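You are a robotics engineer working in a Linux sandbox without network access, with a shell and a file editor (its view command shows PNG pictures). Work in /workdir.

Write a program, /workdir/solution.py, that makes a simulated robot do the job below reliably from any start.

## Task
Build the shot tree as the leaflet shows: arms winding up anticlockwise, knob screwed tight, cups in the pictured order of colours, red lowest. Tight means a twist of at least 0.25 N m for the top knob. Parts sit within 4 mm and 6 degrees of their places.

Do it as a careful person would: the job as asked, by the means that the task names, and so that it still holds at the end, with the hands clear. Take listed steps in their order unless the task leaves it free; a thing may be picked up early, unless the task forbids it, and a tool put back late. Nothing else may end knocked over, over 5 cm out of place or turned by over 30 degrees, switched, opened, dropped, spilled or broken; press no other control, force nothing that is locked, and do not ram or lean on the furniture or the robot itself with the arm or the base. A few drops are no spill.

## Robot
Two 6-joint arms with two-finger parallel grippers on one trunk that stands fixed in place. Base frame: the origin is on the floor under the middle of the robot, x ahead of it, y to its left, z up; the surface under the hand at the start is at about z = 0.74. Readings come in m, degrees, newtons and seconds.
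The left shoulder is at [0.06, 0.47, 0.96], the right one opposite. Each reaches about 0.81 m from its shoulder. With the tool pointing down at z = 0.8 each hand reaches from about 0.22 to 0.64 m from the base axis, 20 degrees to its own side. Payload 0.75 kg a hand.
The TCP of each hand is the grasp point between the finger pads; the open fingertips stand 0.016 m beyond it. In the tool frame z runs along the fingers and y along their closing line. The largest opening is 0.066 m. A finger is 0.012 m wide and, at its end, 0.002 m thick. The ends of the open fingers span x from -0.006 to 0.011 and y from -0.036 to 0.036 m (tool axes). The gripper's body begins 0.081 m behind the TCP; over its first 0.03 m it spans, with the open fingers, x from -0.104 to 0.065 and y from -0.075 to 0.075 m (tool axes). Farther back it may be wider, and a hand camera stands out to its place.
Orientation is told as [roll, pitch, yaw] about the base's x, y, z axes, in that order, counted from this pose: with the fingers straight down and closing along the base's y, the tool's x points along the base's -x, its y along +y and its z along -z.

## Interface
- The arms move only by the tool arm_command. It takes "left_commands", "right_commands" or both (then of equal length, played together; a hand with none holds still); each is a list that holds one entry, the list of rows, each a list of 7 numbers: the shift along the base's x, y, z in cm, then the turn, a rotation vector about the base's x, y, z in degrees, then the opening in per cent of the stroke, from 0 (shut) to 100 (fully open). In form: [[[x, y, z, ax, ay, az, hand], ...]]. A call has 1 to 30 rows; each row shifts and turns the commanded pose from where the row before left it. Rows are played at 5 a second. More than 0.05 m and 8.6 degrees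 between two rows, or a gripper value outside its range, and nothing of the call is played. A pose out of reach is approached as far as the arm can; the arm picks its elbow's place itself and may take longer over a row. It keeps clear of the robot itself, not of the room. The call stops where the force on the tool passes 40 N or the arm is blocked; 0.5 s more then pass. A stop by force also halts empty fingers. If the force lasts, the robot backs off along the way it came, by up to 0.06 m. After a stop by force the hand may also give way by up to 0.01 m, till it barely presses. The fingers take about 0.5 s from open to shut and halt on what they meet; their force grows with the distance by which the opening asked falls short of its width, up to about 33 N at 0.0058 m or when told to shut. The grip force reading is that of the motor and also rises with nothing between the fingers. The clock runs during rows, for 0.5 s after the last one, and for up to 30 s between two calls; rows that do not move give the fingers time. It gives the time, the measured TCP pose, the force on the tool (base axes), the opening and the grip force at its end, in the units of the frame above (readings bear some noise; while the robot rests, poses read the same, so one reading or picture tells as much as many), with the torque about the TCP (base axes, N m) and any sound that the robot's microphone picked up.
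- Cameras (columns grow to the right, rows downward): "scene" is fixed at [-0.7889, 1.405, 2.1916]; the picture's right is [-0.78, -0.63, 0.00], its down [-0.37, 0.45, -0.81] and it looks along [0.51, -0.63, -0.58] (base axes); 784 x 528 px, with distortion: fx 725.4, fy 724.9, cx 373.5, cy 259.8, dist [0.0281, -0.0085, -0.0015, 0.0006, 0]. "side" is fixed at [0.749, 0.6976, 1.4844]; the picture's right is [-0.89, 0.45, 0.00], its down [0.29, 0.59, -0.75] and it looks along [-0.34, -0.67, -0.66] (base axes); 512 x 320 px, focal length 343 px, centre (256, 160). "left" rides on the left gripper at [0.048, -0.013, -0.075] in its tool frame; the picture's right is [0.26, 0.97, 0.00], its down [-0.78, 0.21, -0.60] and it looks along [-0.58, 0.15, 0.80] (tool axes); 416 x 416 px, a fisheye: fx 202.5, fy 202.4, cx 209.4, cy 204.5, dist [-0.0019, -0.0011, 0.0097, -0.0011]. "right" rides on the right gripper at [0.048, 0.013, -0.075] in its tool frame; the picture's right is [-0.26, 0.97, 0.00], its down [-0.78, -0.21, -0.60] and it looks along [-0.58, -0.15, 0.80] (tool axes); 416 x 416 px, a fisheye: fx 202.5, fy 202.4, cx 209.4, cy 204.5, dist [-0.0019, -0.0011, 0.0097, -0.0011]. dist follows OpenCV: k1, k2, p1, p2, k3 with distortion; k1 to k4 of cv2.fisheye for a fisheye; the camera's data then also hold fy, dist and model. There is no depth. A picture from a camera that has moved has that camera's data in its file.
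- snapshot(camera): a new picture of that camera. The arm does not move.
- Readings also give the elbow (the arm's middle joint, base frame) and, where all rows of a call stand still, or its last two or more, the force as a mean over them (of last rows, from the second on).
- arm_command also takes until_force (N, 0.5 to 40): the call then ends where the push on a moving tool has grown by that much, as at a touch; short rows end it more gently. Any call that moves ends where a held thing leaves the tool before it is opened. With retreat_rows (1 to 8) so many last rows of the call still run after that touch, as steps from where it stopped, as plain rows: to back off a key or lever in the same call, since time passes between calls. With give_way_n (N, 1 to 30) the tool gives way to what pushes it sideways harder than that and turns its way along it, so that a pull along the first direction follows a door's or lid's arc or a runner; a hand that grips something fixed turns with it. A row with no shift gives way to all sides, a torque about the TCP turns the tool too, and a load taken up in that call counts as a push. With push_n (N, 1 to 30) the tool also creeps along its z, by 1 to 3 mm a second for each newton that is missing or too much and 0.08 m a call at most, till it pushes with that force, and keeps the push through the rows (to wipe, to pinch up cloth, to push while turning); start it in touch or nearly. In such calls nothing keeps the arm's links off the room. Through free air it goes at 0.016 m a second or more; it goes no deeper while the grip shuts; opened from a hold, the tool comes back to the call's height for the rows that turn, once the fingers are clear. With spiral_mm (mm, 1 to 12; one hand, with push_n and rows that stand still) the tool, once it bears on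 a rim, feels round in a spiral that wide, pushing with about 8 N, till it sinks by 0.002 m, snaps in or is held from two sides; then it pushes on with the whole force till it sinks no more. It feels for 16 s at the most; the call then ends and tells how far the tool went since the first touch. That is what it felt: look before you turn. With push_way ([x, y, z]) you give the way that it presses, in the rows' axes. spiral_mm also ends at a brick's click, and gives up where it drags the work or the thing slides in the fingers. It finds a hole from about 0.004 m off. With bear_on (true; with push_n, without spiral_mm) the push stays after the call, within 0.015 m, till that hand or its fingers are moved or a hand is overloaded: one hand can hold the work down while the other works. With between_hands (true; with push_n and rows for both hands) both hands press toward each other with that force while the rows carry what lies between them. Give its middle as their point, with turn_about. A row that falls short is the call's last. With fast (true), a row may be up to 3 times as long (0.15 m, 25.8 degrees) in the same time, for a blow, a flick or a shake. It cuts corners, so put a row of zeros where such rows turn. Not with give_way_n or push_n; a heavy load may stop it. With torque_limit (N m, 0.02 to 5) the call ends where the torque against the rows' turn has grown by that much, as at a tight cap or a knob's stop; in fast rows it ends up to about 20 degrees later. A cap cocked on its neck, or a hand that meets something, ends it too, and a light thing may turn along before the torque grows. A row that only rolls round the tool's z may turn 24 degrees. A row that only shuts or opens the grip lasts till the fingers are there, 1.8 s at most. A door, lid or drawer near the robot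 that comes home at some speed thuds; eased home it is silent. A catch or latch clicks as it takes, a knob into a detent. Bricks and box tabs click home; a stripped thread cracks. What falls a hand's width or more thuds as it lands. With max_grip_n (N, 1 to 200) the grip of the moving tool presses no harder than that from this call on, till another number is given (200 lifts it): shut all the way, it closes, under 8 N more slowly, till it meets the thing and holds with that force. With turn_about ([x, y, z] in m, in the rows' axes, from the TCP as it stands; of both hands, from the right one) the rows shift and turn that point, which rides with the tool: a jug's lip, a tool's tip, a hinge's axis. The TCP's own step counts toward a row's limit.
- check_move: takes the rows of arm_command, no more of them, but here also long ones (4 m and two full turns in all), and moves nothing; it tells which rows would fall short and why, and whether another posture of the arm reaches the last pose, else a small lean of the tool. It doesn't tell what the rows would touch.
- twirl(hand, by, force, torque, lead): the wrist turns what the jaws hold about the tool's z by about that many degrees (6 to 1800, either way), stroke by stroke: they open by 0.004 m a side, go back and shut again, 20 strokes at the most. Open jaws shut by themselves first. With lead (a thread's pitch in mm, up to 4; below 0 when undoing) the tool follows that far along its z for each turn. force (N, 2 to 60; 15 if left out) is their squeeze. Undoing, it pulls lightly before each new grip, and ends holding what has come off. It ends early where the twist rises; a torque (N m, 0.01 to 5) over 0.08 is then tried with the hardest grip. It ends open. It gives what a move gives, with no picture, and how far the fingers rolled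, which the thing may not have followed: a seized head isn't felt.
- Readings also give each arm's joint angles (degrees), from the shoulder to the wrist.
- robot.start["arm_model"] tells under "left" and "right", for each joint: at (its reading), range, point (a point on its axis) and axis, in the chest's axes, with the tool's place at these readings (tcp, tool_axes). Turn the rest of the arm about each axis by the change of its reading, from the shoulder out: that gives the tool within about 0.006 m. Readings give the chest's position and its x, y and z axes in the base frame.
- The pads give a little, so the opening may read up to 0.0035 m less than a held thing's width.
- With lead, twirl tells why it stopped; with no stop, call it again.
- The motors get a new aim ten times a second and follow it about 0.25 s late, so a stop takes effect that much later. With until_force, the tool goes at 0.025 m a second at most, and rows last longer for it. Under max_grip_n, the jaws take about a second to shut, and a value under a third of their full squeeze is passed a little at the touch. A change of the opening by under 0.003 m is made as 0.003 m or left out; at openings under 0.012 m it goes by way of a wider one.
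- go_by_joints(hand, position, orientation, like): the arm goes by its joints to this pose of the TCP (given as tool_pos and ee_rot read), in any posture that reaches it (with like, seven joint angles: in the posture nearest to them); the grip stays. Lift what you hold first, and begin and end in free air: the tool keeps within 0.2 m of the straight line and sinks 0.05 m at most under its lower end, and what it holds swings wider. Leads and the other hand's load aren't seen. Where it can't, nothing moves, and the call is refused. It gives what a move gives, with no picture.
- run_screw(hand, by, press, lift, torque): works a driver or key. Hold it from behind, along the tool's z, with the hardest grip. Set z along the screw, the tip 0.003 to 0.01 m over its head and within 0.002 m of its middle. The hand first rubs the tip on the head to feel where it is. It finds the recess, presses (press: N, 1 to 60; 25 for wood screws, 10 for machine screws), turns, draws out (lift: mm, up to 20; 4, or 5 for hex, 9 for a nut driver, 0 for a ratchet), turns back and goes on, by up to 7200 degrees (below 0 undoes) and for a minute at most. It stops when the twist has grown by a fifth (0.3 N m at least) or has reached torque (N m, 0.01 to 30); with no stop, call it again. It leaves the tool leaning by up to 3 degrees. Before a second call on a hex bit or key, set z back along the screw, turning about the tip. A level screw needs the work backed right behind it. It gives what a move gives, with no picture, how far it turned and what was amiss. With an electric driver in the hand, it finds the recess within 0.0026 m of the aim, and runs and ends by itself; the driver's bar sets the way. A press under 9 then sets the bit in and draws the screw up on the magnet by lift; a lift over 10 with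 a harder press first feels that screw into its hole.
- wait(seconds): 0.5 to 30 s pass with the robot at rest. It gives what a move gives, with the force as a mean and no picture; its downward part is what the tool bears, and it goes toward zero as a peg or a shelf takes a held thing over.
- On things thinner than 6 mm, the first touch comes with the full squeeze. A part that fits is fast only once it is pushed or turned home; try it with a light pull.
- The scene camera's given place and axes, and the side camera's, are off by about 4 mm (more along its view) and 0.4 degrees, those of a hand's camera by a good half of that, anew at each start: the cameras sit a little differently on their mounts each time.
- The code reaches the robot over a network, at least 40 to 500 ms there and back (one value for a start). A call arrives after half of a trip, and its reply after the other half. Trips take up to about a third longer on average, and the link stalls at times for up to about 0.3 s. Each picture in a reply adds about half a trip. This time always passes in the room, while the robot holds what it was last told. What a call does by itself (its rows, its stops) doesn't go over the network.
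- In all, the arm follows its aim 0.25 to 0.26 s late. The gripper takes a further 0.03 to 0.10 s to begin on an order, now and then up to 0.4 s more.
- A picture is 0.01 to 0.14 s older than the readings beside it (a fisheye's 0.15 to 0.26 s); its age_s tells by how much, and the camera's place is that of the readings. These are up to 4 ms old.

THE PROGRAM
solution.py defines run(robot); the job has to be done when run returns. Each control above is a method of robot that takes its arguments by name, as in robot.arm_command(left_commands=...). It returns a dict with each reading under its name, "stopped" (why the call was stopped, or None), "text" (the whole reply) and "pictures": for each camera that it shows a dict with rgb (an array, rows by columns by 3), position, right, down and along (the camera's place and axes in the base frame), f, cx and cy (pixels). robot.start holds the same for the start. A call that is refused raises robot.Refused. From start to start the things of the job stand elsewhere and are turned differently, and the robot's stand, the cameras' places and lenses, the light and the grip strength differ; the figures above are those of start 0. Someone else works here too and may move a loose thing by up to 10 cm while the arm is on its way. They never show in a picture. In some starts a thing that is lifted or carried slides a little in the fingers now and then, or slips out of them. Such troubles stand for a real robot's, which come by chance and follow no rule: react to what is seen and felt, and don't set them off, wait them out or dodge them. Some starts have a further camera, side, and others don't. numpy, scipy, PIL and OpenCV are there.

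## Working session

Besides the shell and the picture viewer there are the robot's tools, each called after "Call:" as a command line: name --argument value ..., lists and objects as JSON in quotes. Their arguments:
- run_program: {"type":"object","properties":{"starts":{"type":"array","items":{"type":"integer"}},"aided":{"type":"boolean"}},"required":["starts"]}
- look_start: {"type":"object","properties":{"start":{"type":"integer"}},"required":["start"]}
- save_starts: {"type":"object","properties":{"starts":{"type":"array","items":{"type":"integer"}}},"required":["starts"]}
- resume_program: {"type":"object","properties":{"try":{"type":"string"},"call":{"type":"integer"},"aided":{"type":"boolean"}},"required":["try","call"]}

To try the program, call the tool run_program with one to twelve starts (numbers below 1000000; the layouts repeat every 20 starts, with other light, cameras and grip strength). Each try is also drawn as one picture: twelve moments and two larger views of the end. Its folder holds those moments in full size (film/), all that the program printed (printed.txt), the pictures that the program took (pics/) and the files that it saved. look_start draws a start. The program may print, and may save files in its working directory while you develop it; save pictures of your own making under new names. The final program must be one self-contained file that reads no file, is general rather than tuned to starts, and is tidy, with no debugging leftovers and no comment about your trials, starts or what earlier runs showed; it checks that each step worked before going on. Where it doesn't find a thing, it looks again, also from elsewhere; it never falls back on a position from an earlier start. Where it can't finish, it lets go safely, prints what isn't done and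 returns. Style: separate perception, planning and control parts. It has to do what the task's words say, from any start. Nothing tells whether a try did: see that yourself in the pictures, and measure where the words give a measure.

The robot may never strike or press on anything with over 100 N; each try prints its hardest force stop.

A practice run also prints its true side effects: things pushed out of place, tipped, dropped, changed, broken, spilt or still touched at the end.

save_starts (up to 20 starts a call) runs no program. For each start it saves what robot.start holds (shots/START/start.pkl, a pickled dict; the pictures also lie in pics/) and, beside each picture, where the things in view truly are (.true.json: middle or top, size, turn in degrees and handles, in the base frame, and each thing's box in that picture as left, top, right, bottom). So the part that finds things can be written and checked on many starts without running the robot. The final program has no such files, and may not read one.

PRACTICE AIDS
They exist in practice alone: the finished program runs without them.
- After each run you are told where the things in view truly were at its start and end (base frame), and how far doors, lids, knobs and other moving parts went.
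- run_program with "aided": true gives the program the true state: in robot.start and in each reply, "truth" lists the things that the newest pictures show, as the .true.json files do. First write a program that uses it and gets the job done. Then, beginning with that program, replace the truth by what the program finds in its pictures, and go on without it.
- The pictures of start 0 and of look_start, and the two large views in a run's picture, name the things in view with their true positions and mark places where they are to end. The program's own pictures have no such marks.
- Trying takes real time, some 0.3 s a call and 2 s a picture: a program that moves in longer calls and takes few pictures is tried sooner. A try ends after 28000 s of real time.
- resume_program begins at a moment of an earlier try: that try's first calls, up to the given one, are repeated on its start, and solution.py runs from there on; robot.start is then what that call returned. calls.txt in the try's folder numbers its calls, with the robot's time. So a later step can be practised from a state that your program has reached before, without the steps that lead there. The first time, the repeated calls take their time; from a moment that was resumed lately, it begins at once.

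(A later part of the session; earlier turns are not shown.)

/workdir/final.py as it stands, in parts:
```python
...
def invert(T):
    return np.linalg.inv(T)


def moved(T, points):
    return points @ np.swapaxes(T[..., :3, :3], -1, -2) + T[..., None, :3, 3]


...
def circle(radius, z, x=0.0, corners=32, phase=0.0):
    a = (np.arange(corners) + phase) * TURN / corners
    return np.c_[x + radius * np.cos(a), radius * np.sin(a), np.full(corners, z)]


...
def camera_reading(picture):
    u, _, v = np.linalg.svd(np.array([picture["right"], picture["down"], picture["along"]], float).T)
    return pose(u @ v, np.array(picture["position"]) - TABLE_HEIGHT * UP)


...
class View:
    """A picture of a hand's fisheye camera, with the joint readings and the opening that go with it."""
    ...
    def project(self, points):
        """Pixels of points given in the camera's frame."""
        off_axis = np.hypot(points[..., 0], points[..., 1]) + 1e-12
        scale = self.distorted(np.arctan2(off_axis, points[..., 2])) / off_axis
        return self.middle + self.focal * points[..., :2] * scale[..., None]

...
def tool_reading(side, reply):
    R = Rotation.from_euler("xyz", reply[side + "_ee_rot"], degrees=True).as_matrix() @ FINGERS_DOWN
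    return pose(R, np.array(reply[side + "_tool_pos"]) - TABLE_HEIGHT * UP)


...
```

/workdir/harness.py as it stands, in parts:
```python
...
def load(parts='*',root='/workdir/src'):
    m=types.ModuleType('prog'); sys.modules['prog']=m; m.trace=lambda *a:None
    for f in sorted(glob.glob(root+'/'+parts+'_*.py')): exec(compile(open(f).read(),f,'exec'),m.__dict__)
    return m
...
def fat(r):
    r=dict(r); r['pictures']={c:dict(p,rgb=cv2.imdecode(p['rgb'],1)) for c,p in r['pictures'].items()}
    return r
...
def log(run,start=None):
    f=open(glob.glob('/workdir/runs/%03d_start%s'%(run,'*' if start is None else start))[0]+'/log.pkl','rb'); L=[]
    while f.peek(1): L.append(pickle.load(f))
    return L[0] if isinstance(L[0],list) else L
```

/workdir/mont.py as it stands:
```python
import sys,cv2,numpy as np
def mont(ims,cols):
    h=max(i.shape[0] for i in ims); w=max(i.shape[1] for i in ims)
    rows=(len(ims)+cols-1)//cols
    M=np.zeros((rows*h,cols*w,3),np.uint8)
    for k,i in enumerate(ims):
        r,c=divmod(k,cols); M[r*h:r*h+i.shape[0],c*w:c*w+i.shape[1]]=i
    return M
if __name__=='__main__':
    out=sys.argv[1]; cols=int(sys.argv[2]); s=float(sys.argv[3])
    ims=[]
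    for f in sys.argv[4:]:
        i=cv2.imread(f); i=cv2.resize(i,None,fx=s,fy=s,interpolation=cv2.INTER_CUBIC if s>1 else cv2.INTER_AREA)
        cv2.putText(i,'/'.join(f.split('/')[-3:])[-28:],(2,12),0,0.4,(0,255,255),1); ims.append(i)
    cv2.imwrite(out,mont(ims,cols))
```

```bash
cd /workdir; grep -vE "^   (travel|path|align)" runs/034_start703/out.txt | awk '/FAULT drop/{f=1} f' | head -90 | cut -c1-260
```

```text
FAULT drop arm [293.66  -3.13 252.24] 38.99577473980491
c52 TROUBLE the arm slipped out of the right hand
Setback: the arm slipped out of the right hand
c53 search arm
   look c55 kno:0.71/1.00/16 tre:0.74/0.90/3 arm:1.00/1.00/22 n 7 LOST arm
   look c57 arm:1.00/1.00/15 tea:0.91/0.45/0 yel:1.00/0.33/0 n 8 LOST teal cup LOST arm LOST yellow cup
   again c57 arm | 1.23 q 0.98 c(355 7 11) tilt 177 up(-0.0 0.0) yaw -89 | 1.22 q 0.97 c(356 6 10) tilt 176 up(-0.1 0.0) yaw -88 | 1.10 q 0.80 c(361 6 8) tilt 1 up(-0.0 -0.0) yaw -93
   look c59 tre:0.32/0.93/13 arm:0.78/0.00/0 n 9 LOST teal cup LOST arm LOST yellow cup
   look c62 tre:0.16/1.00/0 kno:1.00/1.00/25 red:0.83/0.17/0 n 5 LOST red cup LOST teal cup LOST arm LOST yellow cup
   look c64 tre:0.72/0.95/1 kno:1.00/1.00/23 n 6 LOST red cup LOST teal cup LOST arm LOST yellow cup
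   again c64 arm | 1.15 q 0.92 c(354 8 10) tilt 175 up(-0.1 -0.0) yaw -88 | 1.14 q 0.91 c(354 8 10) tilt 175 up(-0.1 -0.0) yaw -88 | 1.14 q 0.91 c(354 8 10) tilt 175 up(-0.1 -0.0) yaw -88
c64 search arm
   look c67  n 3 LOST red cup LOST teal cup LOST arm LOST yellow cup
   look c69 arm:0.65/0.23/1 n 4 LOST red cup LOST teal cup LOST arm LOST arm LOST yellow cup
   again c69 arm | 1.16 q 0.95 c(526 470 8) tilt 0 up(-0.0 0.0) yaw -9 | 1.16 q 0.95 c(526 470 8) tilt 0 up(-0.0 -0.0) yaw -9 | 1.16 q 0.95 c(526 470 8) tilt 0 up(-0.0 -0.0) yaw -9
c69 search yellow cup
   look c72 tre:0.19/0.85/4 n 5 LOST red cup LOST teal cup LOST arm LOST yellow cup
   look c74  n 2 LOST red cup LOST teal cup LOST arm LOST yellow cup
   again c74 yellow cup | 1.15 q 0.85 c(644 -304 29) tilt 1 up(-0.0 -0.0) yaw 2 | 1.13 q 0.83 c(645 -304 30) tilt 0 up(0.0 -0.0) yaw 1 | 1.12 q 0.82 c(644 -304 29) tilt 1 up(-0.0 -0.0) yaw 1
   look c76 arm:0.23/0.58/0 n 3 LOST red cup LOST teal cup LOST arm
   look c78  n 3 LOST red cup LOST teal cup LOST arm
   look c81  n 4 LOST red cup LOST teal cup LOST arm
   again c81 yellow cup | 1.19 q 0.89 c(644 -302 30) tilt 0 up(-0.0 0.0) yaw 0 | 1.18 q 0.89 c(644 -302 30) tilt 0 up(-0.0 0.0) yaw -9 | 1.18 q 0.88 c(644 -302 30) tilt 0 up(-0.0 0.0) yaw 0
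c81 clear away arm True 10.6262 60.0
c81 reach arm left tilt 120 top az 45 cost 1.5
c81 TROUBLE the arm is not where it was
Setback: the arm is not where it was
c81 search red cup
   look c83  n 4 LOST red cup LOST teal cup LOST arm
   look c85 arm:1.00/1.00/15 tre:0.63/0.71/4 n 4 LOST red cup LOST teal cup LOST arm
   again c85 red cup | 1.16 q 0.86 c(331 -338 29) tilt 0 up(0.0 -0.0) yaw 0 | 1.16 q 0.86 c(331 -338 29) tilt 0 up(-0.0 0.0) yaw 1 | 1.16 q 0.86 c(332 -338 29) tilt 2 up(0.0 -0.0) yaw 3
   look c87 yel:0.71/0.55/0 n 6 LOST teal cup LOST arm
   look c89 tre:0.58/0.84/3 arm:0.89/0.40/0 n 7 LOST teal cup LOST arm
   look c91  n 3 LOST teal cup LOST arm
   again c91 red cup | 1.13 q 0.84 c(332 -338 29) tilt 0 up(-0.0 -0.0) yaw 1 | 1.13 q 0.84 c(332 -338 29) tilt 0 up(-0.0 -0.0) yaw 1 | 1.12 q 0.82 c(332 -338 29) tilt 0 up(-0.0 -0.0) yaw 0
c91 search teal cup
   look c93 tre:0.19/0.96/0 n 5 LOST teal cup LOST arm
   look c95  n 5 LOST teal cup LOST arm
   again c95 teal cup | 1.21 q 0.91 c(567 -329 29) tilt 1 up(-0.0 -0.0) yaw 6 | 1.17 q 0.87 c(566 -329 29) tilt 1 up(-0.0 -0.0) yaw 3 | 1.04 q 0.78 c(568 -328 29) tilt 4 up(0.1 0.0) yaw 7
   look c97 tea:1.00/0.13/2 n 4 LOST teal cup LOST arm
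   look c99 arm:0.58/0.00/0 n 5 LOST teal cup LOST arm LOST arm
   look c102  n 5 LOST teal cup LOST arm LOST arm
   again c102 teal cup | 0.67 q 0.60 c(526 -390 31) tilt 0 up(0.0 -0.0) yaw 2 | 0.66 q 0.60 c(527 -390 31) tilt 0 up(-0.0 0.0) yaw -8
c102 TROUBLE cannot make out how the teal cup lies
Setback: cannot make out how the teal cup lies
c102 search teal cup
   look c104 tre:0.18/0.96/0 n 6 LOST teal cup LOST arm LOST arm
   look c106 tre:0.30/0.98/5 n 7 LOST teal cup LOST arm LOST arm
   again c106 teal cup | 1.09 q 0.96 c(444 -318 29) tilt 8 up(-0.1 -0.1) yaw -3 | 1.07 q 0.88 c(446 -315 29) tilt 0 up(0.0 0.0) yaw -1 | 0.90 q 0.75 c(446 -316 73) tilt 176 up(-0.0 0.1) yaw -176
   look c108  n 8 LOST arm LOST arm
   look c111  n 6 LOST arm LOST arm
   look c115 yel:0.17/0.42/0 tre:0.18/0.81/0 n 8 LOST arm LOST arm
   again c115 teal cup | 1.08 q 0.85 c(446 -315 29) tilt 0 up(0.0 -0.0) yaw -9 | 1.08 q 0.85 c(446 -315 29) tilt 0 up(0.0 -0.0) yaw -7 | 1.08 q 0.85 c(446 -315 29) tilt 0 up(0.0 -0.0) yaw 0
c115 search arm
   look c118 tre:0.55/0.92/3 n 11 LOST arm LOST arm
   look c120 tre:1.00/0.95/0 n 7 LOST arm LOST arm
   again c120 arm | 1.16 q 0.99 c(353 7 11) tilt 176 up(-0.1 0.0) yaw -89 | 1.16 q 0.99 c(353 7 11) tilt 176 up(-0.1 0.0) yaw -89 | 1.15 q 0.98 c(353 7 13) tilt 177 up(-0.0 0.0) yaw -89
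   look c122 tre:0.30/0.95/1 arm:0.75/0.00/0 n 8 LOST arm LOST arm
   look c125 tre:0.16/1.00/0 red:0.86/0.48/1 n 5 LOST arm LOST arm
   look c127 tre:0.74/0.96/0 n 6 LOST arm LOST arm
   again c127 arm | 1.12 q 0.89 c(353 7 10) tilt 175 up(-0.1 -0.0) yaw -88 | 1.11 q 0.89 c(353 7 10) tilt 175 up(-0.1 -0.0) yaw -88 | 1.11 q 0.89 c(353 7 10) tilt 175 up(-0.1 -0.0) yaw -88
c127 search arm
   look c130 tre:0.18/0.85/5 n 5 LOST arm LOST arm
   look c132 ora:0.31/0.46/0 n 5 LOST arm LOST arm
   again c132 arm | 1.25 q 1.00 c(677 198 7) tilt 0 up(-0.0 0.0) yaw 35 | 1.25 q 1.00 c(677 198 7) tilt 0 up(-0.0 0.0) yaw 35 | 1.23 q 0.99 c(677 198 7) tilt 0 up(-0.0 0.0) yaw 35
c132 search arm
   look c134  n 3 LOST arm
   look c136 arm:0.60/0.25/1 n 4 LOST arm LOST arm
   again c136 arm | 1.15 q 0.94 c(525 469 7) tilt 0 up(0.0 0.0) yaw -9 | 1.15 q 0.94 c(525 469 7) tilt 0 up(0.0 0.0) yaw -9 | 1.15 q 0.93 c(525 469 7) tilt 0 up(0.0 0.0) yaw -9
c136 clear away arm True 10.7853 60.0
c136 reach arm left tilt 120 top az 45 cost 1.6
c136 TROUBLE the arm is not where it was
Setback: the arm is not where it was
c136 search arm
   look c139 tre:0.79/0.72/2 n 6 LOST arm
   look c141 tre:0.90/0.90/0 tea:1.00/0.57/0 n 10 LOST arm
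   again c141 arm | 1.13 q 0.98 c(354 8 12) tilt 176 up(-0.1 0.0) yaw -87 | 1.13 q 0.98 c(354 8 12) tilt 176 up(-0.1 0.0) yaw -87 | 1.12 q 0.96 c(354 8 13) tilt 176 up(-0.1 0.0) yaw -87
   look c144 tre:0.23/1.00/4 ora:0.77/0.57/0 arm:0.64/0.00/0 n 7 LOST arm
   look c147 tre:0.52/0.87/2 tea:1.00/0.47/0 pur:0.57/0.00/0 n 7 LOST purple cup LOST arm
   look c149 tre:0.55/0.78/0 n 9 LOST purple cup LOST arm
   again c149 arm | 1.09 q 0.87 c(354 8 10) tilt 175 up(-0.1 -0.0) yaw -88 | 1.08 q 0.87 c(354 8 10) tilt 175 up(-0.1 -0.0) yaw -88 | 1.08 q 0.86 c(354 8 9) tilt 175 up(-0.1 -0.0) yaw -88
c149 search arm
   look c151  n 3 LOST purple cup LOST arm
   look c153 arm:0.60/0.25/1 n 4 LOST purple cup LOST arm LOST arm
   again c153 arm | 1.16 q 0.95 c(525 469 8) tilt 0 up(-0.0 0.0) yaw -9 | 1.15 q 0.94 c(525 469 8) tilt 0 up(-0.0 0.0) yaw -9 | 1.15 q 0.94 c(525 469 8) tilt 0 up(-0.0 0.0) yaw -9
c153 clear away arm True 10.9817 60.0
c153 reach arm left tilt 120 top az 45 cost 1.8
c153 TROUBLE the arm is not where it was
Setback: the arm is not where it was
c153 search purple cup
```

```bash
cd /workdir; awk '/^c63 clear away/{f=1} f' runs/034_start715/out.txt | head -64 | cut -c1-240
```

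```text
c63 clear away arm True 13.8144 60.0
c63 reach arm right tilt 120 top az 150 dish cost 4.4
   travel c64 r [-0.08  0.2  -0.22 -0.13  0.24 -0.09]
   look c65 tre:0.75/0.79/2 n 10
   path c66 r at [ 474.54 -187.2    37.47] err [-0.99  0.01  0.12] [-0.14  0.35  0.09] F [-4.6 -1.7  0.8] T [-0.06 -0.12 -0.09] w 62.7
   look c67 tre:0.48/0.77/7 arm:0.37/0.96/17 n 5
   align [0.5  0.51 0.31]
   grip 0.0454 0.046
   path c69 r at [ 475.42 -186.77   90.66] err [ 0.26  0.35 -1.3 ] [ 0.12 -0.05  0.18] F [ 3.2  1.4 -1.1] T [-0.02  0.07  0.06] w 45.4
c69 put down arm right [ 0.43 -0.17  0.02]
   look c70 tre:0.66/0.80/2 arm*:0.69/0.76/0 n 11
   travel c72 r [-0.18  0.38 -0.33 -0.32  0.33  0.04]
   look c73 tre:0.72/0.89/0 arm*:0.65/1.00/1 n 11
   path c74 r at [ 486.32 -201.52  100.59] err [-0.38 -0.25  0.77] [0.15 0.13 0.15] F [ 1.6 -0.5 -2. ] T [-0.03  0.05  0.11] w 45.4
   look c75 tre:0.76/0.93/4 arm*:0.68/1.00/0 n 14
   path c76 r at [ 486.13 -200.99   94.74] err [-0.57  0.22 -0.03] [0.11 0.13 0.1 ] F [-2.4 -1.  -0.8] T [ 0.04  0.04 -0.07] w 45.4
   path c78 r at [ 486.81 -200.67  151.42] err [0.48 0.32 1.46] [0.21 0.07 0.16] F [ 0.1 -0.2 -0.2] T [ 0.    0.   -0.01] w 62.4
   look c79 tre:0.86/0.93/1 n 10 LOST arm
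c79 search arm
   travel c80 r [-0.04 -0.25  0.08  0.16 -0.05 -0.1 ]
   look c81  n 7 LOST arm
   travel c83 r [-0.04  0.23 -0.17 -0.06  0.04 -0.06]
   look c84 tre:0.32/1.00/0 n 10 LOST arm
   again c84 arm | 1.12 q 0.96 c(461 -211 12) tilt 5 up(0.1 0.0) yaw -40 | 1.08 q 0.92 c(460 -211 13) tilt 5 up(0.1 0.0) yaw -40 | 1.01 q 0.85 c(460 -210 15) tilt 176 up(0.0 -0.0) yaw -40
   travel c86 r [ 0.02  0.21 -0.14  0.06  0.14  0.08]
   look c87  n 7
   travel c89 r [-0.06 -0.01 -0.44 -0.01  0.2   0.19]
   look c90 tre:0.33/0.71/1 n 7
   travel c92 r [ 0.04 -0.21  0.2   0.   -0.21  0.13]
   look c93 tre:0.34/0.81/0 arm:0.58/0.43/0 n 9
   again c93 arm | 1.08 q 0.82 c(460 -210 14) tilt 6 up(0.1 0.1) yaw -40 | 1.07 q 0.81 c(460 -210 14) tilt 6 up(0.1 0.1) yaw -40 | 1.07 q 0.81 c(460 -210 14) tilt 6 up(0.1 0.1) yaw -40
c93 clear away arm True 3.9973 0.0
c93 reach arm right tilt 0 below az 0 cost 0.0
   travel c94 r [ 0.26 -0.15  0.27 -0.12 -0.33  0.19]
   look c95 tre:0.17/0.93/1 arm:0.40/0.51/1 n 6
   path c96 r at [ 424.72 -178.8    23.89] err [-0.53 -0.77 -0.88] [-0.11  0.05  0.2 ] F [-2.2 -2.8 -0.3] T [ 0.14 -0.09 -0.05] w 52.9
   look c97  n 4
   align [1.22 1.08 1.22]
   grip 0.0353 0.036
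   path c99 r at [ 423.23 -178.6    77.01] err [-1.04 -0.09 -1.64] [-0.13  0.4  -0.01] F [ 2.6  1.5 -1.5] T [-0.03  0.12  0.01] w 35.3
c99 put down arm right [ 0.42 -0.26  0.  ]
   look c100 tre:0.17/0.95/0 arm:0.46/0.56/0 arm*:0.48/0.97/2 n 6
   travel c102 r [-0.04 -0.06 -0.14  0.27  0.18 -0.48]
   look c103 arm*:0.48/1.00/3 n 7
c104 TROUBLE the right arm was stopped: stopped in row 6 (right hand): the force on the tool passed its limit at 40 N (the readings are from after the stop); the commanded pose is now the measured one
Setback: the right arm was stopped: stopped in row 6 (right hand): the force on the tool passed its limit at 40 N (the readings are from after the stop); the commanded pose is now the measured one
c105 TROUBLE the arm slipped out of the right hand
Setback: the arm slipped out of the right hand
c106 search arm
   travel c108 r [ 0.02 -0.1   0.21  0.07 -0.28 -0.05]
   look c109  n 8 LOST arm
   travel c111 r [ 0.13  0.02  0.37 -0.26 -0.19  0.32]
   look c112 tre:0.53/0.86/1 n 8 LOST arm
   again c112 arm | 1.12 q 0.93 c(428 -206 6) tilt 1 up(-0.0 -0.0) yaw 101 | 1.11 q 0.92 c(428 -206 6) tilt 1 up(-0.0 -0.0) yaw 101 | 0.95 q 0.80 c(426 -206 7) tilt 173 up(-0.1 0.0) yaw 103
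c112 ===== arm 1 on the post
c112 reach arm left tilt 38 top az 180 cost 0.7
   travel c114 r [ 0.19  0.2  -0.35 -0.13  0.26  0.18]
   travel c115 l [ 0.02 -0.07  0.23  0.05  0.03 -0.02]
   look c116 gre:0.24/0.38/0 tre:0.59/0.90/1 n 8
   path c117 l at [487.16 125.81  18.74] err [-0.95 -0.36  0.78] [-0.05  0.19 -0.39] F [-0.3  0.7  0.9] T [ 0.03 -0.04 -0.03] w 52.9
   look c118 tre:0.37/0.96/7 n 5
   align [1.1  0.46 0.28]
   grip 0.0353 0.036
   path c120 l at [487.16 126.29  70.25] err [ 0.08  0.27 -3.18] [ 0.25  0.03 -0.1 ] F [ 3.2 -2.  -0.4] T [ 0.    0.12 -0.09] w 35.3
```

```bash
cd /workdir; cat ov.py; python3 ov.py 34 703 "[57,59,62,69,97,99]" 0.5 3; cp v/a.png v/b.png; python3 ov.py 34 715 "[79,87,95,100,103,109]" 0.5 3
```

```text
import sys,cv2,glob
from mont import mont
d=glob.glob('runs/%03d_start%s'%(int(sys.argv[1]),sys.argv[2]))[0]; s=float(sys.argv[4]); ims=[]; crop=eval(sys.argv[6]) if len(sys.argv)>6 else None
for c in eval(sys.argv[3]):
    im=cv2.imread(d+'/ov/%04d.jpg'%c)
    if im is None: continue
    if crop: im=im[2*crop[1]:2*crop[3],2*crop[0]:2*crop[2]]
    im=cv2.resize(im,None,fx=s,fy=s,interpolation=cv2.INTER_AREA if s<1 else cv2.INTER_CUBIC); cv2.putText(im,'c%d'%c,(2,14),0,0.5,(0,255,255)); ims.append(im)
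cv2.imwrite('v/a.png',mont(ims,int(sys.argv[5])))
```

View /workdir/v/b.png

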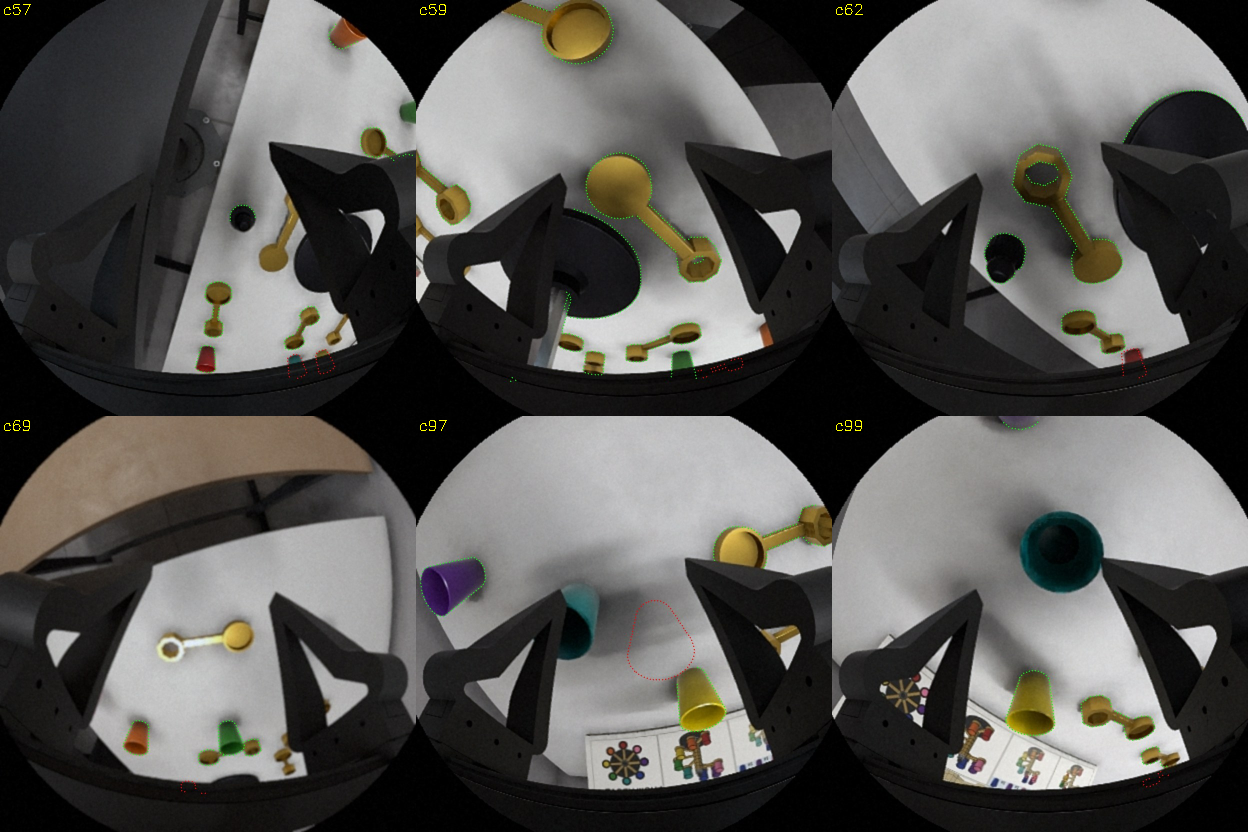

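View /workdir/v/a.png

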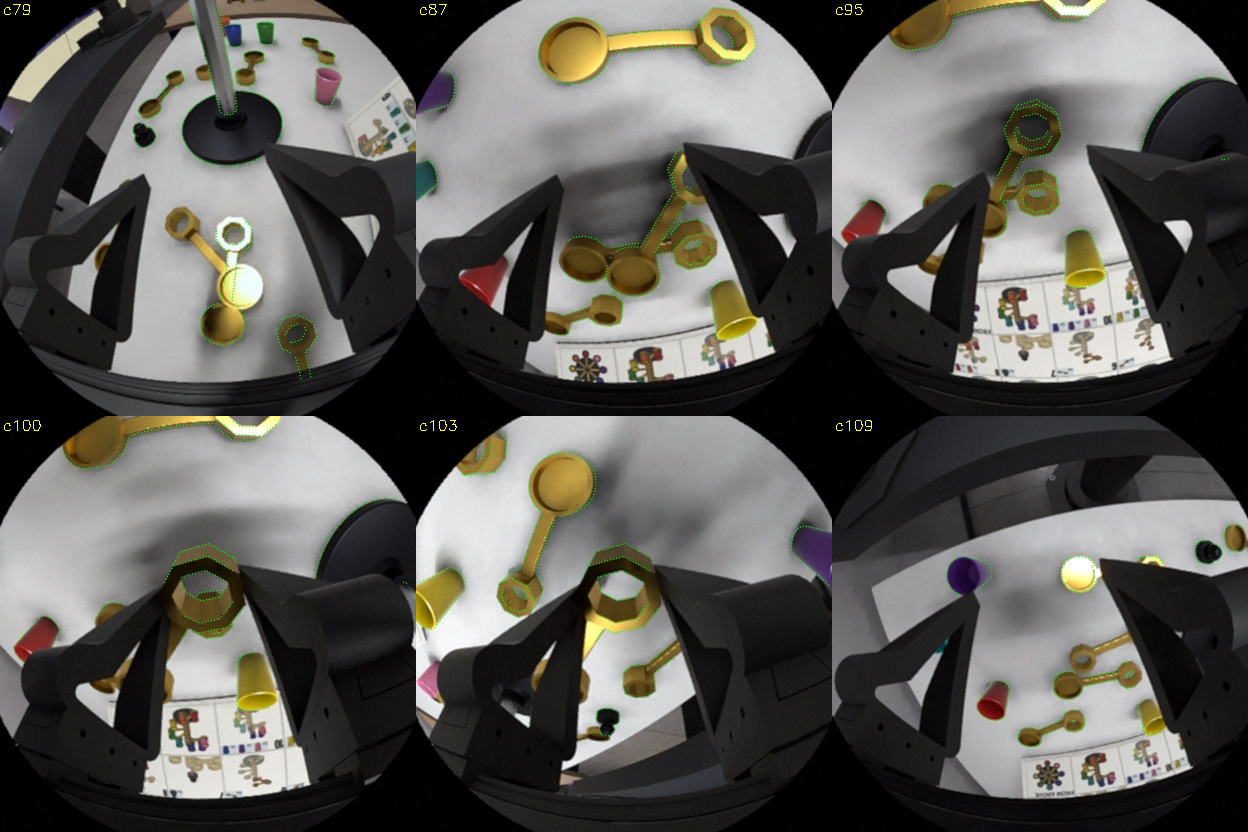

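```bash
cd /workdir; cat > y11.py <<'EOF'
import harness,numpy as np,cv2
P=harness.load(); L=harness.log(34,715)
for i in range(99,107):
    n,k,r=L[i]
    if n=='arm_command': print(i,len(k['right_commands'][0]),np.sum(k['right_commands'][0],0)[:6],r['right_tool_pos'],r['right_ee_rot'],r['right_ft_force'],r['right_grip_width'],r['right_joint angles'],r['right_elbow'],r['stopped'], r.get('sounds') or r.get('sound'))
print(L[104][2]['text'][:900])
ims=[]
for run,s in ((34,703),(34,715),(34,700)):
    L=harness.log(run,s)
    for side in P.SIDES:
        pics=[harness.fat(r)['pictures'][side] for n,k,r in L if n=='snapshot' and k['camera']==side][:80]
        M=np.percentile([p['rgb'].max(2) for p in pics],90,0).astype(np.uint8); im=cv2.cvtColor(M,cv2.COLOR_GRAY2BGR)
        mount=P.invert(P.tool_reading(side,L[0][2]))@P.camera_reading(L[0][2]['pictures'][side]); V=P.View(side,pics[0],mount,np.zeros(6)+.5,0.066)
        for z,c in ((-0.066,(0,0,255)),(-0.062,(0,255,0))):
            for p in V.project(P.moved(P.invert(mount),np.c_[np.full(60,-0.03),np.linspace(-.15,.15,60),np.full(60,z)])): cv2.circle(im,tuple(p.round().astype(int)),1,c,-1)
        im[(V.clear>0)&(cv2.erode(V.clear,np.ones((3,3)))==0)]=(255,0,0)
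        ims.append(im)
cv2.imwrite('v/a.png',np.vstack([np.hstack(ims[0::2]),np.hstack(ims[1::2])]))
EOF
python3 y11.py
```

```text
99 7 [-0.12 -0.14  5.46 -0.07  0.    0.1 ] [0.4224, -0.1738, 0.8176] [-1.6, -5.5, 7.2] [2.6, 1.5, -1.5] 0.0353 [41.1, 31.4, 0.0, 92.9, -5.5, 52.2, 37.2] [0.2161, -0.334, 1.1851] None None
101 30 [ -0.37  -8.04   0.34 -11.57  -0.19 127.1 ] [0.4182, -0.2525, 0.8182] [-1.9, 1.1, 134.4] [4.0, 2.7, -2.3] 0.0353 [31.5, 24.7, 0.0, 104.6, -0.9, 48.6, -102.3] [0.213, -0.376, 1.208] None None
102 3 [-0.12 -0.08 -0.68 -0.7   0.73  1.75] [0.418, -0.2535, 0.8184] [-2.0, 1.2, 136.8] [1.0, 0.5, -0.8] 0.0353 [31.5, 24.5, 0.0, 104.9, -0.9, 48.3, -104.7] [0.212, -0.3768, 1.208] None None
104 7 [ 0.09  0.01 -5.18  0.02  0.03  0.37] [0.4204, -0.2535, 0.7768] [-2.3, 1.2, 136.6] [-1.1, -0.7, 0.4] 0.0221 [31.3, 29.9, 0.0, 105.6, -0.9, 41.9, -104.7] [0.2318, -0.3661, 1.1899] stopped in row 6 (right hand): the force on the tool passed its limit at 40 N (the readings are from after the stop); the commanded pose is now the measured one None
105 6 [-0.07 -0.04  4.01  0.   -0.01  0.01] [0.4184, -0.254, 0.8147] [-1.8, 1.0, 136.9] [-0.4, -0.1, -0.4] 0.0 [31.3, 25.0, 0.0, 104.8, -0.7, 48.1, -105.1] [0.215, -0.3761, 1.2072] None None
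106 2 [0. 0. 0. 0. 0. 0.] [0.4186, -0.2539, 0.8149] [-1.9, 1.0, 136.9] [-1.3, -0.5, -0.4] 0.0524 [31.3, 25.0, 0.0, 104.8, -0.7, 48.1, -105.1] [0.215, -0.3761, 1.2072] None None
time_s: 269.4
left_tool_pos: [0.2909, 0.4703, 1.1058]
left_ee_rot: [0.1, -10.1, 0.1]
left_ft_force: [-0.4, -1.1, 0.1]
left_ft_torque: [0.02, 0.02, -0.02]
left_grip_width: 0.0661
left_gripper_force: 0.1
left_joint angles: [0.0, -30.2, 0.0, 109.9, -0.1, 90.1, 0.1]
left_elbow: [-0.0389, 0.4701, 1.2492]
right_tool_pos: [0.4204, -0.2535, 0.7768]
right_ee_rot: [-2.3, 1.2, 136.6]
right_ft_force: [-1.1, -0.7, 0.4]
right_ft_torque: [0.07, -0.07, -0.02]
right_grip_width: 0.0221
right_gripper_force: 0.0
right_joint angles: [31.3, 29.9, 0.0, 105.6, -0.9, 41.9, -104.7]
right_elbow: [0.2318, -0.3661, 1.1899]
right joints allow a turn about the tool's z of: [280.0, -70.0]
chest position: [-0.0001, 0.0001, 0.9599]
chest axes: [[1.0, 0.0, 0.0], [0.0, 1.0, 0.0], [0.0, 0.0, 1.0]]
stops so far: 1, the hardest at 40 N
stopped in row 6 (right hand): the force on the tool passed its limit at 40 N (the readings
```

View /workdir/v/a.png

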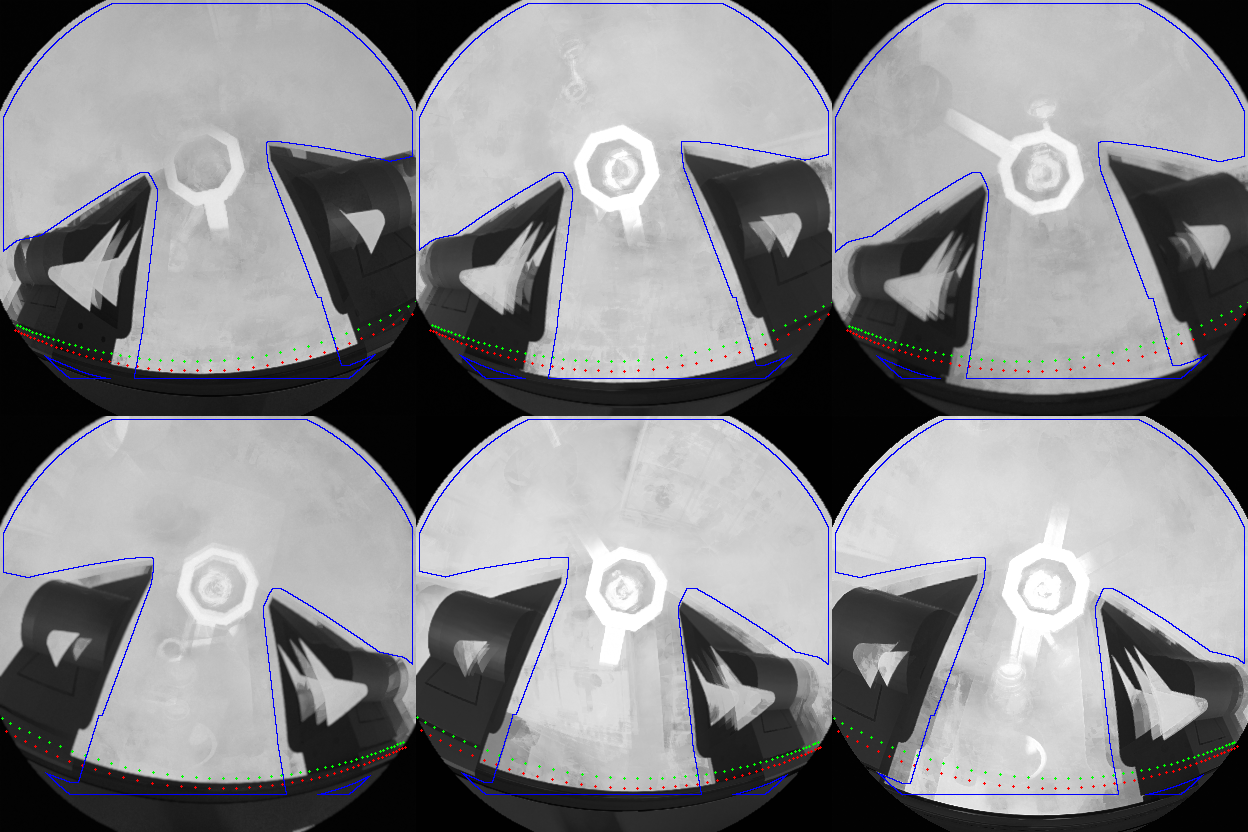

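```bash
cd /workdir; grep -vE "^   (travel|path|align)" runs/034_start715/out.txt | awk '/FAULT drop arm .473/{f=1} f' | head -24 | cut -c1-260;  grep -vE "^   (travel|path|align)" runs/034_start703/out.txt | awk '/FAULT drop arm .503/{f=1} f' | head -14 | cut -c1-260; ls runs/034_start715/ov | awk '$1>"0385" && $1<"0410"' | tr '\n' ' '; python3 ov.py 34 715 "range(392,405)" 0.5 3; cp v/a.png v/b.png; python3 ov.py 34 703 "range(262,270)" 0.5 3
```

```text
FAULT drop arm [473.96 -32.88 272.69] 6.635513037787646
c387 TROUBLE the arm slipped out of the right hand
Setback: the arm slipped out of the right hand
c388 search arm
   look c391  n 6 LOST arm LOST arm
   look c394  n 4 LOST arm LOST arm
   again c394 arm | 1.14 q 1.00 c(436 -260 8) tilt 1 up(0.0 -0.0) yaw -102 | 1.14 q 1.00 c(436 -260 8) tilt 1 up(0.0 -0.0) yaw -102 | 0.96 q 0.87 c(430 -258 12) tilt 178 up(-0.0 0.0) yaw -108
c394 search arm
   look c397 tre:0.48/0.94/2 n 9 LOST arm
   look c399 tre:0.42/0.94/3 n 7 LOST arm
   again c399 arm | 1.19 q 0.96 c(660 -1 36) tilt 91 up(-0.3 -0.9) yaw -178 | 1.12 q 0.86 c(727 6 35) tilt 97 up(-0.2 -1.0) yaw -179 | 1.09 q 0.84 c(661 3 27) tilt 99 up(0.1 1.0) yaw 4
   look c401 arm:1.00/0.58/17 n 3
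   look c404 arm:1.00/0.30/0 n 3 LOST arm
   again c404 arm | 0.82 q 0.64 c(661 6 31) tilt 87 up(-0.5 -0.9) yaw -175 | 0.79 q 0.60 c(657 4 33) tilt 91 up(0.2 1.0) yaw 7 | 0.64 q 0.46 c(659 4 36) tilt 91 up(-0.2 -1.0) yaw -171
c404 TROUBLE cannot make out how the arm lies
Setback: cannot make out how the arm lies
c404 search arm
   look c407 tre:0.67/0.96/2 n 7 LOST arm
   look c409 tre:0.69/0.98/0 n 4 LOST arm
   again c409 arm | 1.05 q 0.81 c(653 -27 17) tilt 176 up(0.1 0.0) yaw 147 | 1.03 q 0.77 c(653 -26 32) tilt 100 up(0.2 1.0) yaw -29 | 0.99 q 0.73 c(653 -29 27) tilt 99 up(-0.2 -1.0) yaw 151
   look c412 arm:1.00/0.52/9 n 1
   again c412 arm | 0.78 q 0.61 c(655 -21 35) tilt 165 up(-0.2 0.1) yaw 156 | 0.77 q 0.60 c(654 -25 22) tilt 90 up(-0.0 -1.0) yaw -24 | 0.75 q 0.59 c(654 -26 21) tilt 88 up(0.0 1.0) yaw 151
c412 TROUBLE cannot make out how the arm lies
Setback: cannot make out how the arm lies
FAULT drop arm [503.49 -30.6  279.05] 7.35757707175095
c261 TROUBLE the arm slipped out of the right hand
Setback: the arm slipped out of the right hand
c262 search arm
   look c265 tre:0.54/0.95/1 n 7 LOST arm
   look c267 tre:0.49/0.80/0 n 9 LOST arm
   again c267 arm | 1.19 q 0.94 c(552 -23 11) tilt 175 up(-0.1 0.0) yaw -93 | 1.18 q 0.93 c(551 -23 12) tilt 176 up(-0.1 0.0) yaw -94 | 1.12 q 0.83 c(553 -23 8) tilt 1 up(-0.0 0.0) yaw -93
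   look c269 tre:0.20/0.90/2 n 7
   again c269 arm | 1.12 q 0.86 c(553 -23 10) tilt 175 up(-0.1 0.0) yaw -93 | 1.11 q 0.81 c(553 -22 8) tilt 1 up(-0.0 0.0) yaw -93 | 1.11 q 0.81 c(553 -22 8) tilt 1 up(-0.0 0.0) yaw -93
c269 clear away arm True inf None
c269 clear away arm True inf None
c269 clear away arm True inf None
c269 ===== arm 2 on the post
c269 clear away arm True inf None
0391.jpg 0394.jpg 0397.jpg 0399.jpg 0401.jpg 0404.jpg 0407.jpg 0409.jpg [ WARN:0@0.012] global loadsave.cpp:275 findDecoder imread_('runs/034_start715/ov/0392.jpg'): can't open/read file: check file path/integrity
[ WARN:0@0.012] global loadsave.cpp:275 findDecoder imread_('runs/034_start715/ov/0393.jpg'): can't open/read file: check file path/integrity
[ WARN:0@0.029] global loadsave.cpp:275 findDecoder imread_('runs/034_start715/ov/0395.jpg'): can't open/read file: check file path/integrity
[ WARN:0@0.029] global loadsave.cpp:275 findDecoder imread_('runs/034_start715/ov/0396.jpg'): can't open/read file: check file path/integrity
[ WARN:0@0.034] global loadsave.cpp:275 findDecoder imread_('runs/034_start715/ov/0398.jpg'): can't open/read file: check file path/integrity
[ WARN:0@0.037] global loadsave.cpp:275 findDecoder imread_('runs/034_start715/ov/0400.jpg'): can't open/read file: check file path/integrity
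[ WARN:0@0.040] global loadsave.cpp:275 findDecoder imread_('runs/034_start715/ov/0402.jpg'): can't open/read file: check file path/integrity
[ WARN:0@0.040] global loadsave.cpp:275 findDecoder imread_('runs/034_start715/ov/0403.jpg'): can't open/read file: check file path/integrity
[ WARN:0@0.016] global loadsave.cpp:275 findDecoder imread_('runs/034_start703/ov/0262.jpg'): can't open/read file: check file path/integrity
[ WARN:0@0.017] global loadsave.cpp:275 findDecoder imread_('runs/034_start703/ov/0263.jpg'): can't open/read file: check file path/integrity
[ WARN:0@0.017] global loadsave.cpp:275 findDecoder imread_('runs/034_start703/ov/0264.jpg'): can't open/read file: check file path/integrity
[ WARN:0@0.024] global loadsave.cpp:275 findDecoder imread_('runs/034_start703/ov/0266.jpg'): can't open/read file: check file path/integrity
[ WARN:0@0.030] global loadsave.cpp:275 findDecoder imread_('runs/034_start703/ov/0268.jpg'): can't open/read file: check file path/integrity
```

View /workdir/v/b.png

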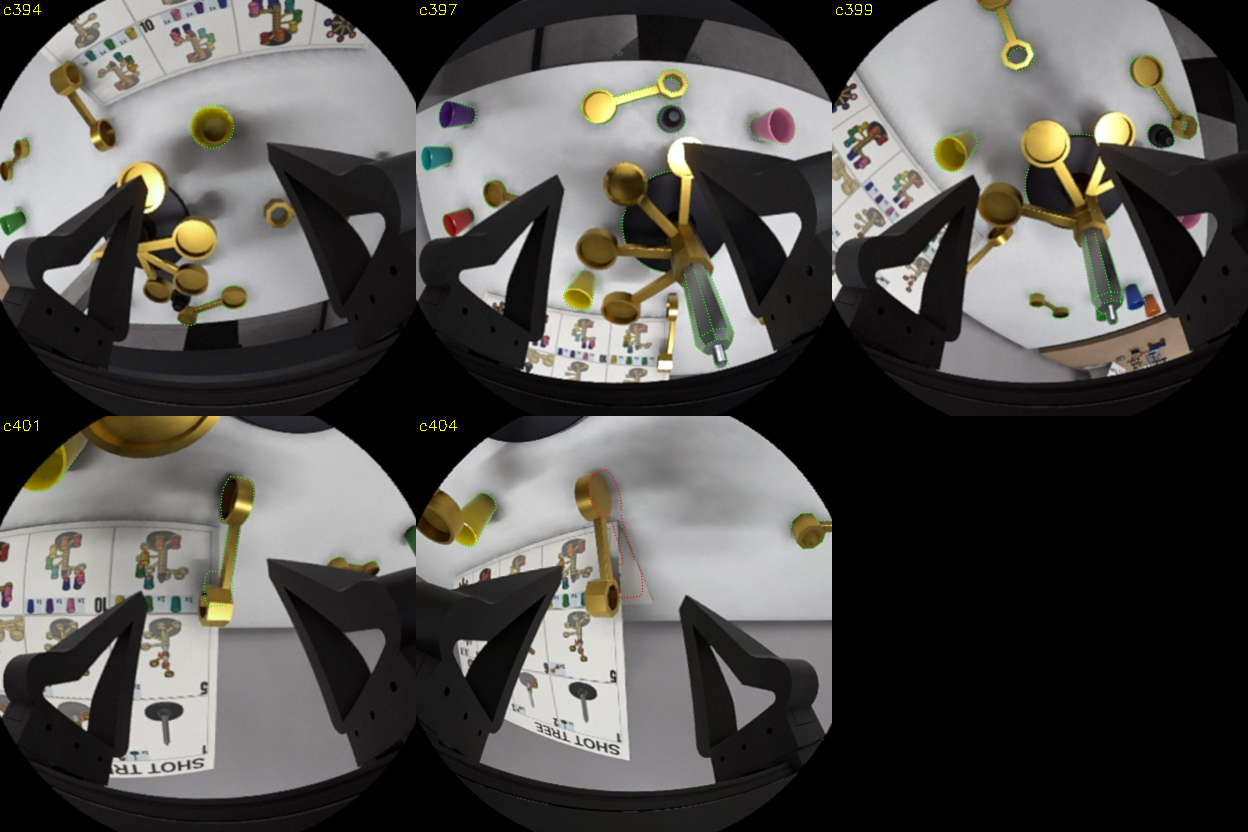

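View /workdir/v/a.png

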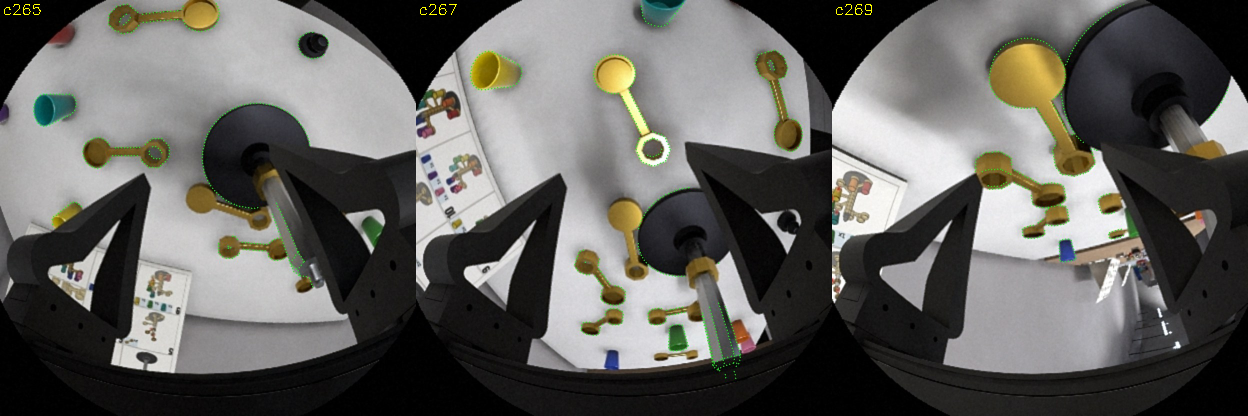

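```bash
cd /workdir; cat y2.py; cat > y12.py <<'EOF'
"real slips: seconds since the grip, height"
import harness,glob,re,numpy as np
for d in sorted(glob.glob('runs/0*')):
    m=re.match(r'runs/(\d+)_start(\d+)$',d)
    if not m or int(m[1])<12 or not glob.glob(d+'/log.pkl'): continue
    try: L=harness.log(int(m[1]),int(m[2]))
    except Exception as e: continue
    held={}; n=0; out=[]
    for i,(name,k,r) in enumerate(L):
        if name!='arm_command': continue
        for side in ('left','right'):
            if side+'_commands' in k:
                rows=k[side+'_commands'][0]; w=r[side+'_grip_width']; p=np.array(r[side+'_tool_pos'])
                if rows[-1][6]>0: held.pop(side,None)
                elif side not in held and w>0.004: held[side]=[r['time_s'],w,r['time_s'],p]; n+=1
                elif side in held:
                    if w<0.4*held[side][1]: h=held.pop(side); out.append('grip#%d w%d t %.0f-%.0f z %d-%d xy %s'%(n,h[1]*1000,h[2]-h[0],r['time_s']-h[0],h[3][2]*1000-740,p[2]*1000-740,p[:2]))
                    else: held[side][2:]=r['time_s'],p
    if out: print(d[5:],' ; '.join(out))
EOF
timeout 550 python3 y12.py
```

```text
import harness,glob,re,numpy as np
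for d in sorted(glob.glob('runs/0[23]*_start*')):
    m=re.match(r'runs/(\d+)_start(\d+)',d); run,s=int(m[1]),int(m[2])
    if run<26: continue
    try: txt=open(d+'/calls.txt').read()
    except: continue
    try: L=harness.log(run,s)
    except Exception: continue
    for i,(n,k,r) in enumerate(L):
        if r.get('stopped') and 'held thing' in r['stopped']:
            side='left' if 'left hand' in r['stopped'] else 'right'
            j=i
            while j>0 and not (L[j][0]=='arm_command' and 'max_grip_n' in L[j][1]): j-=1
            p0,p1=np.array(L[j][2][side+'_tool_pos']),np.array(r[side+'_tool_pos'])
            rows=len(k[side+'_commands'][0]); nth=sum(1 for a in L[:j+1] if 'max_grip_n' in a[1])
            print(run,s,i,r['stopped'][:18],'of',rows,'grip#',nth,'dt %.1f'%(r['time_s']-L[j][2]['time_s']),'calls',i-j,'from',p0,'at',p1,'d %.2f'%np.linalg.norm(p1-p0), 'w',L[j][2][side+'_grip_width'])Traceback (most recent call last):
  File "/workdir/y12.py", line 9, in <module>
    for i,(name,k,r) in enumerate(L):
          ^^^^^^^^^^
ValueError: too many values to unpack (expected 3)
```

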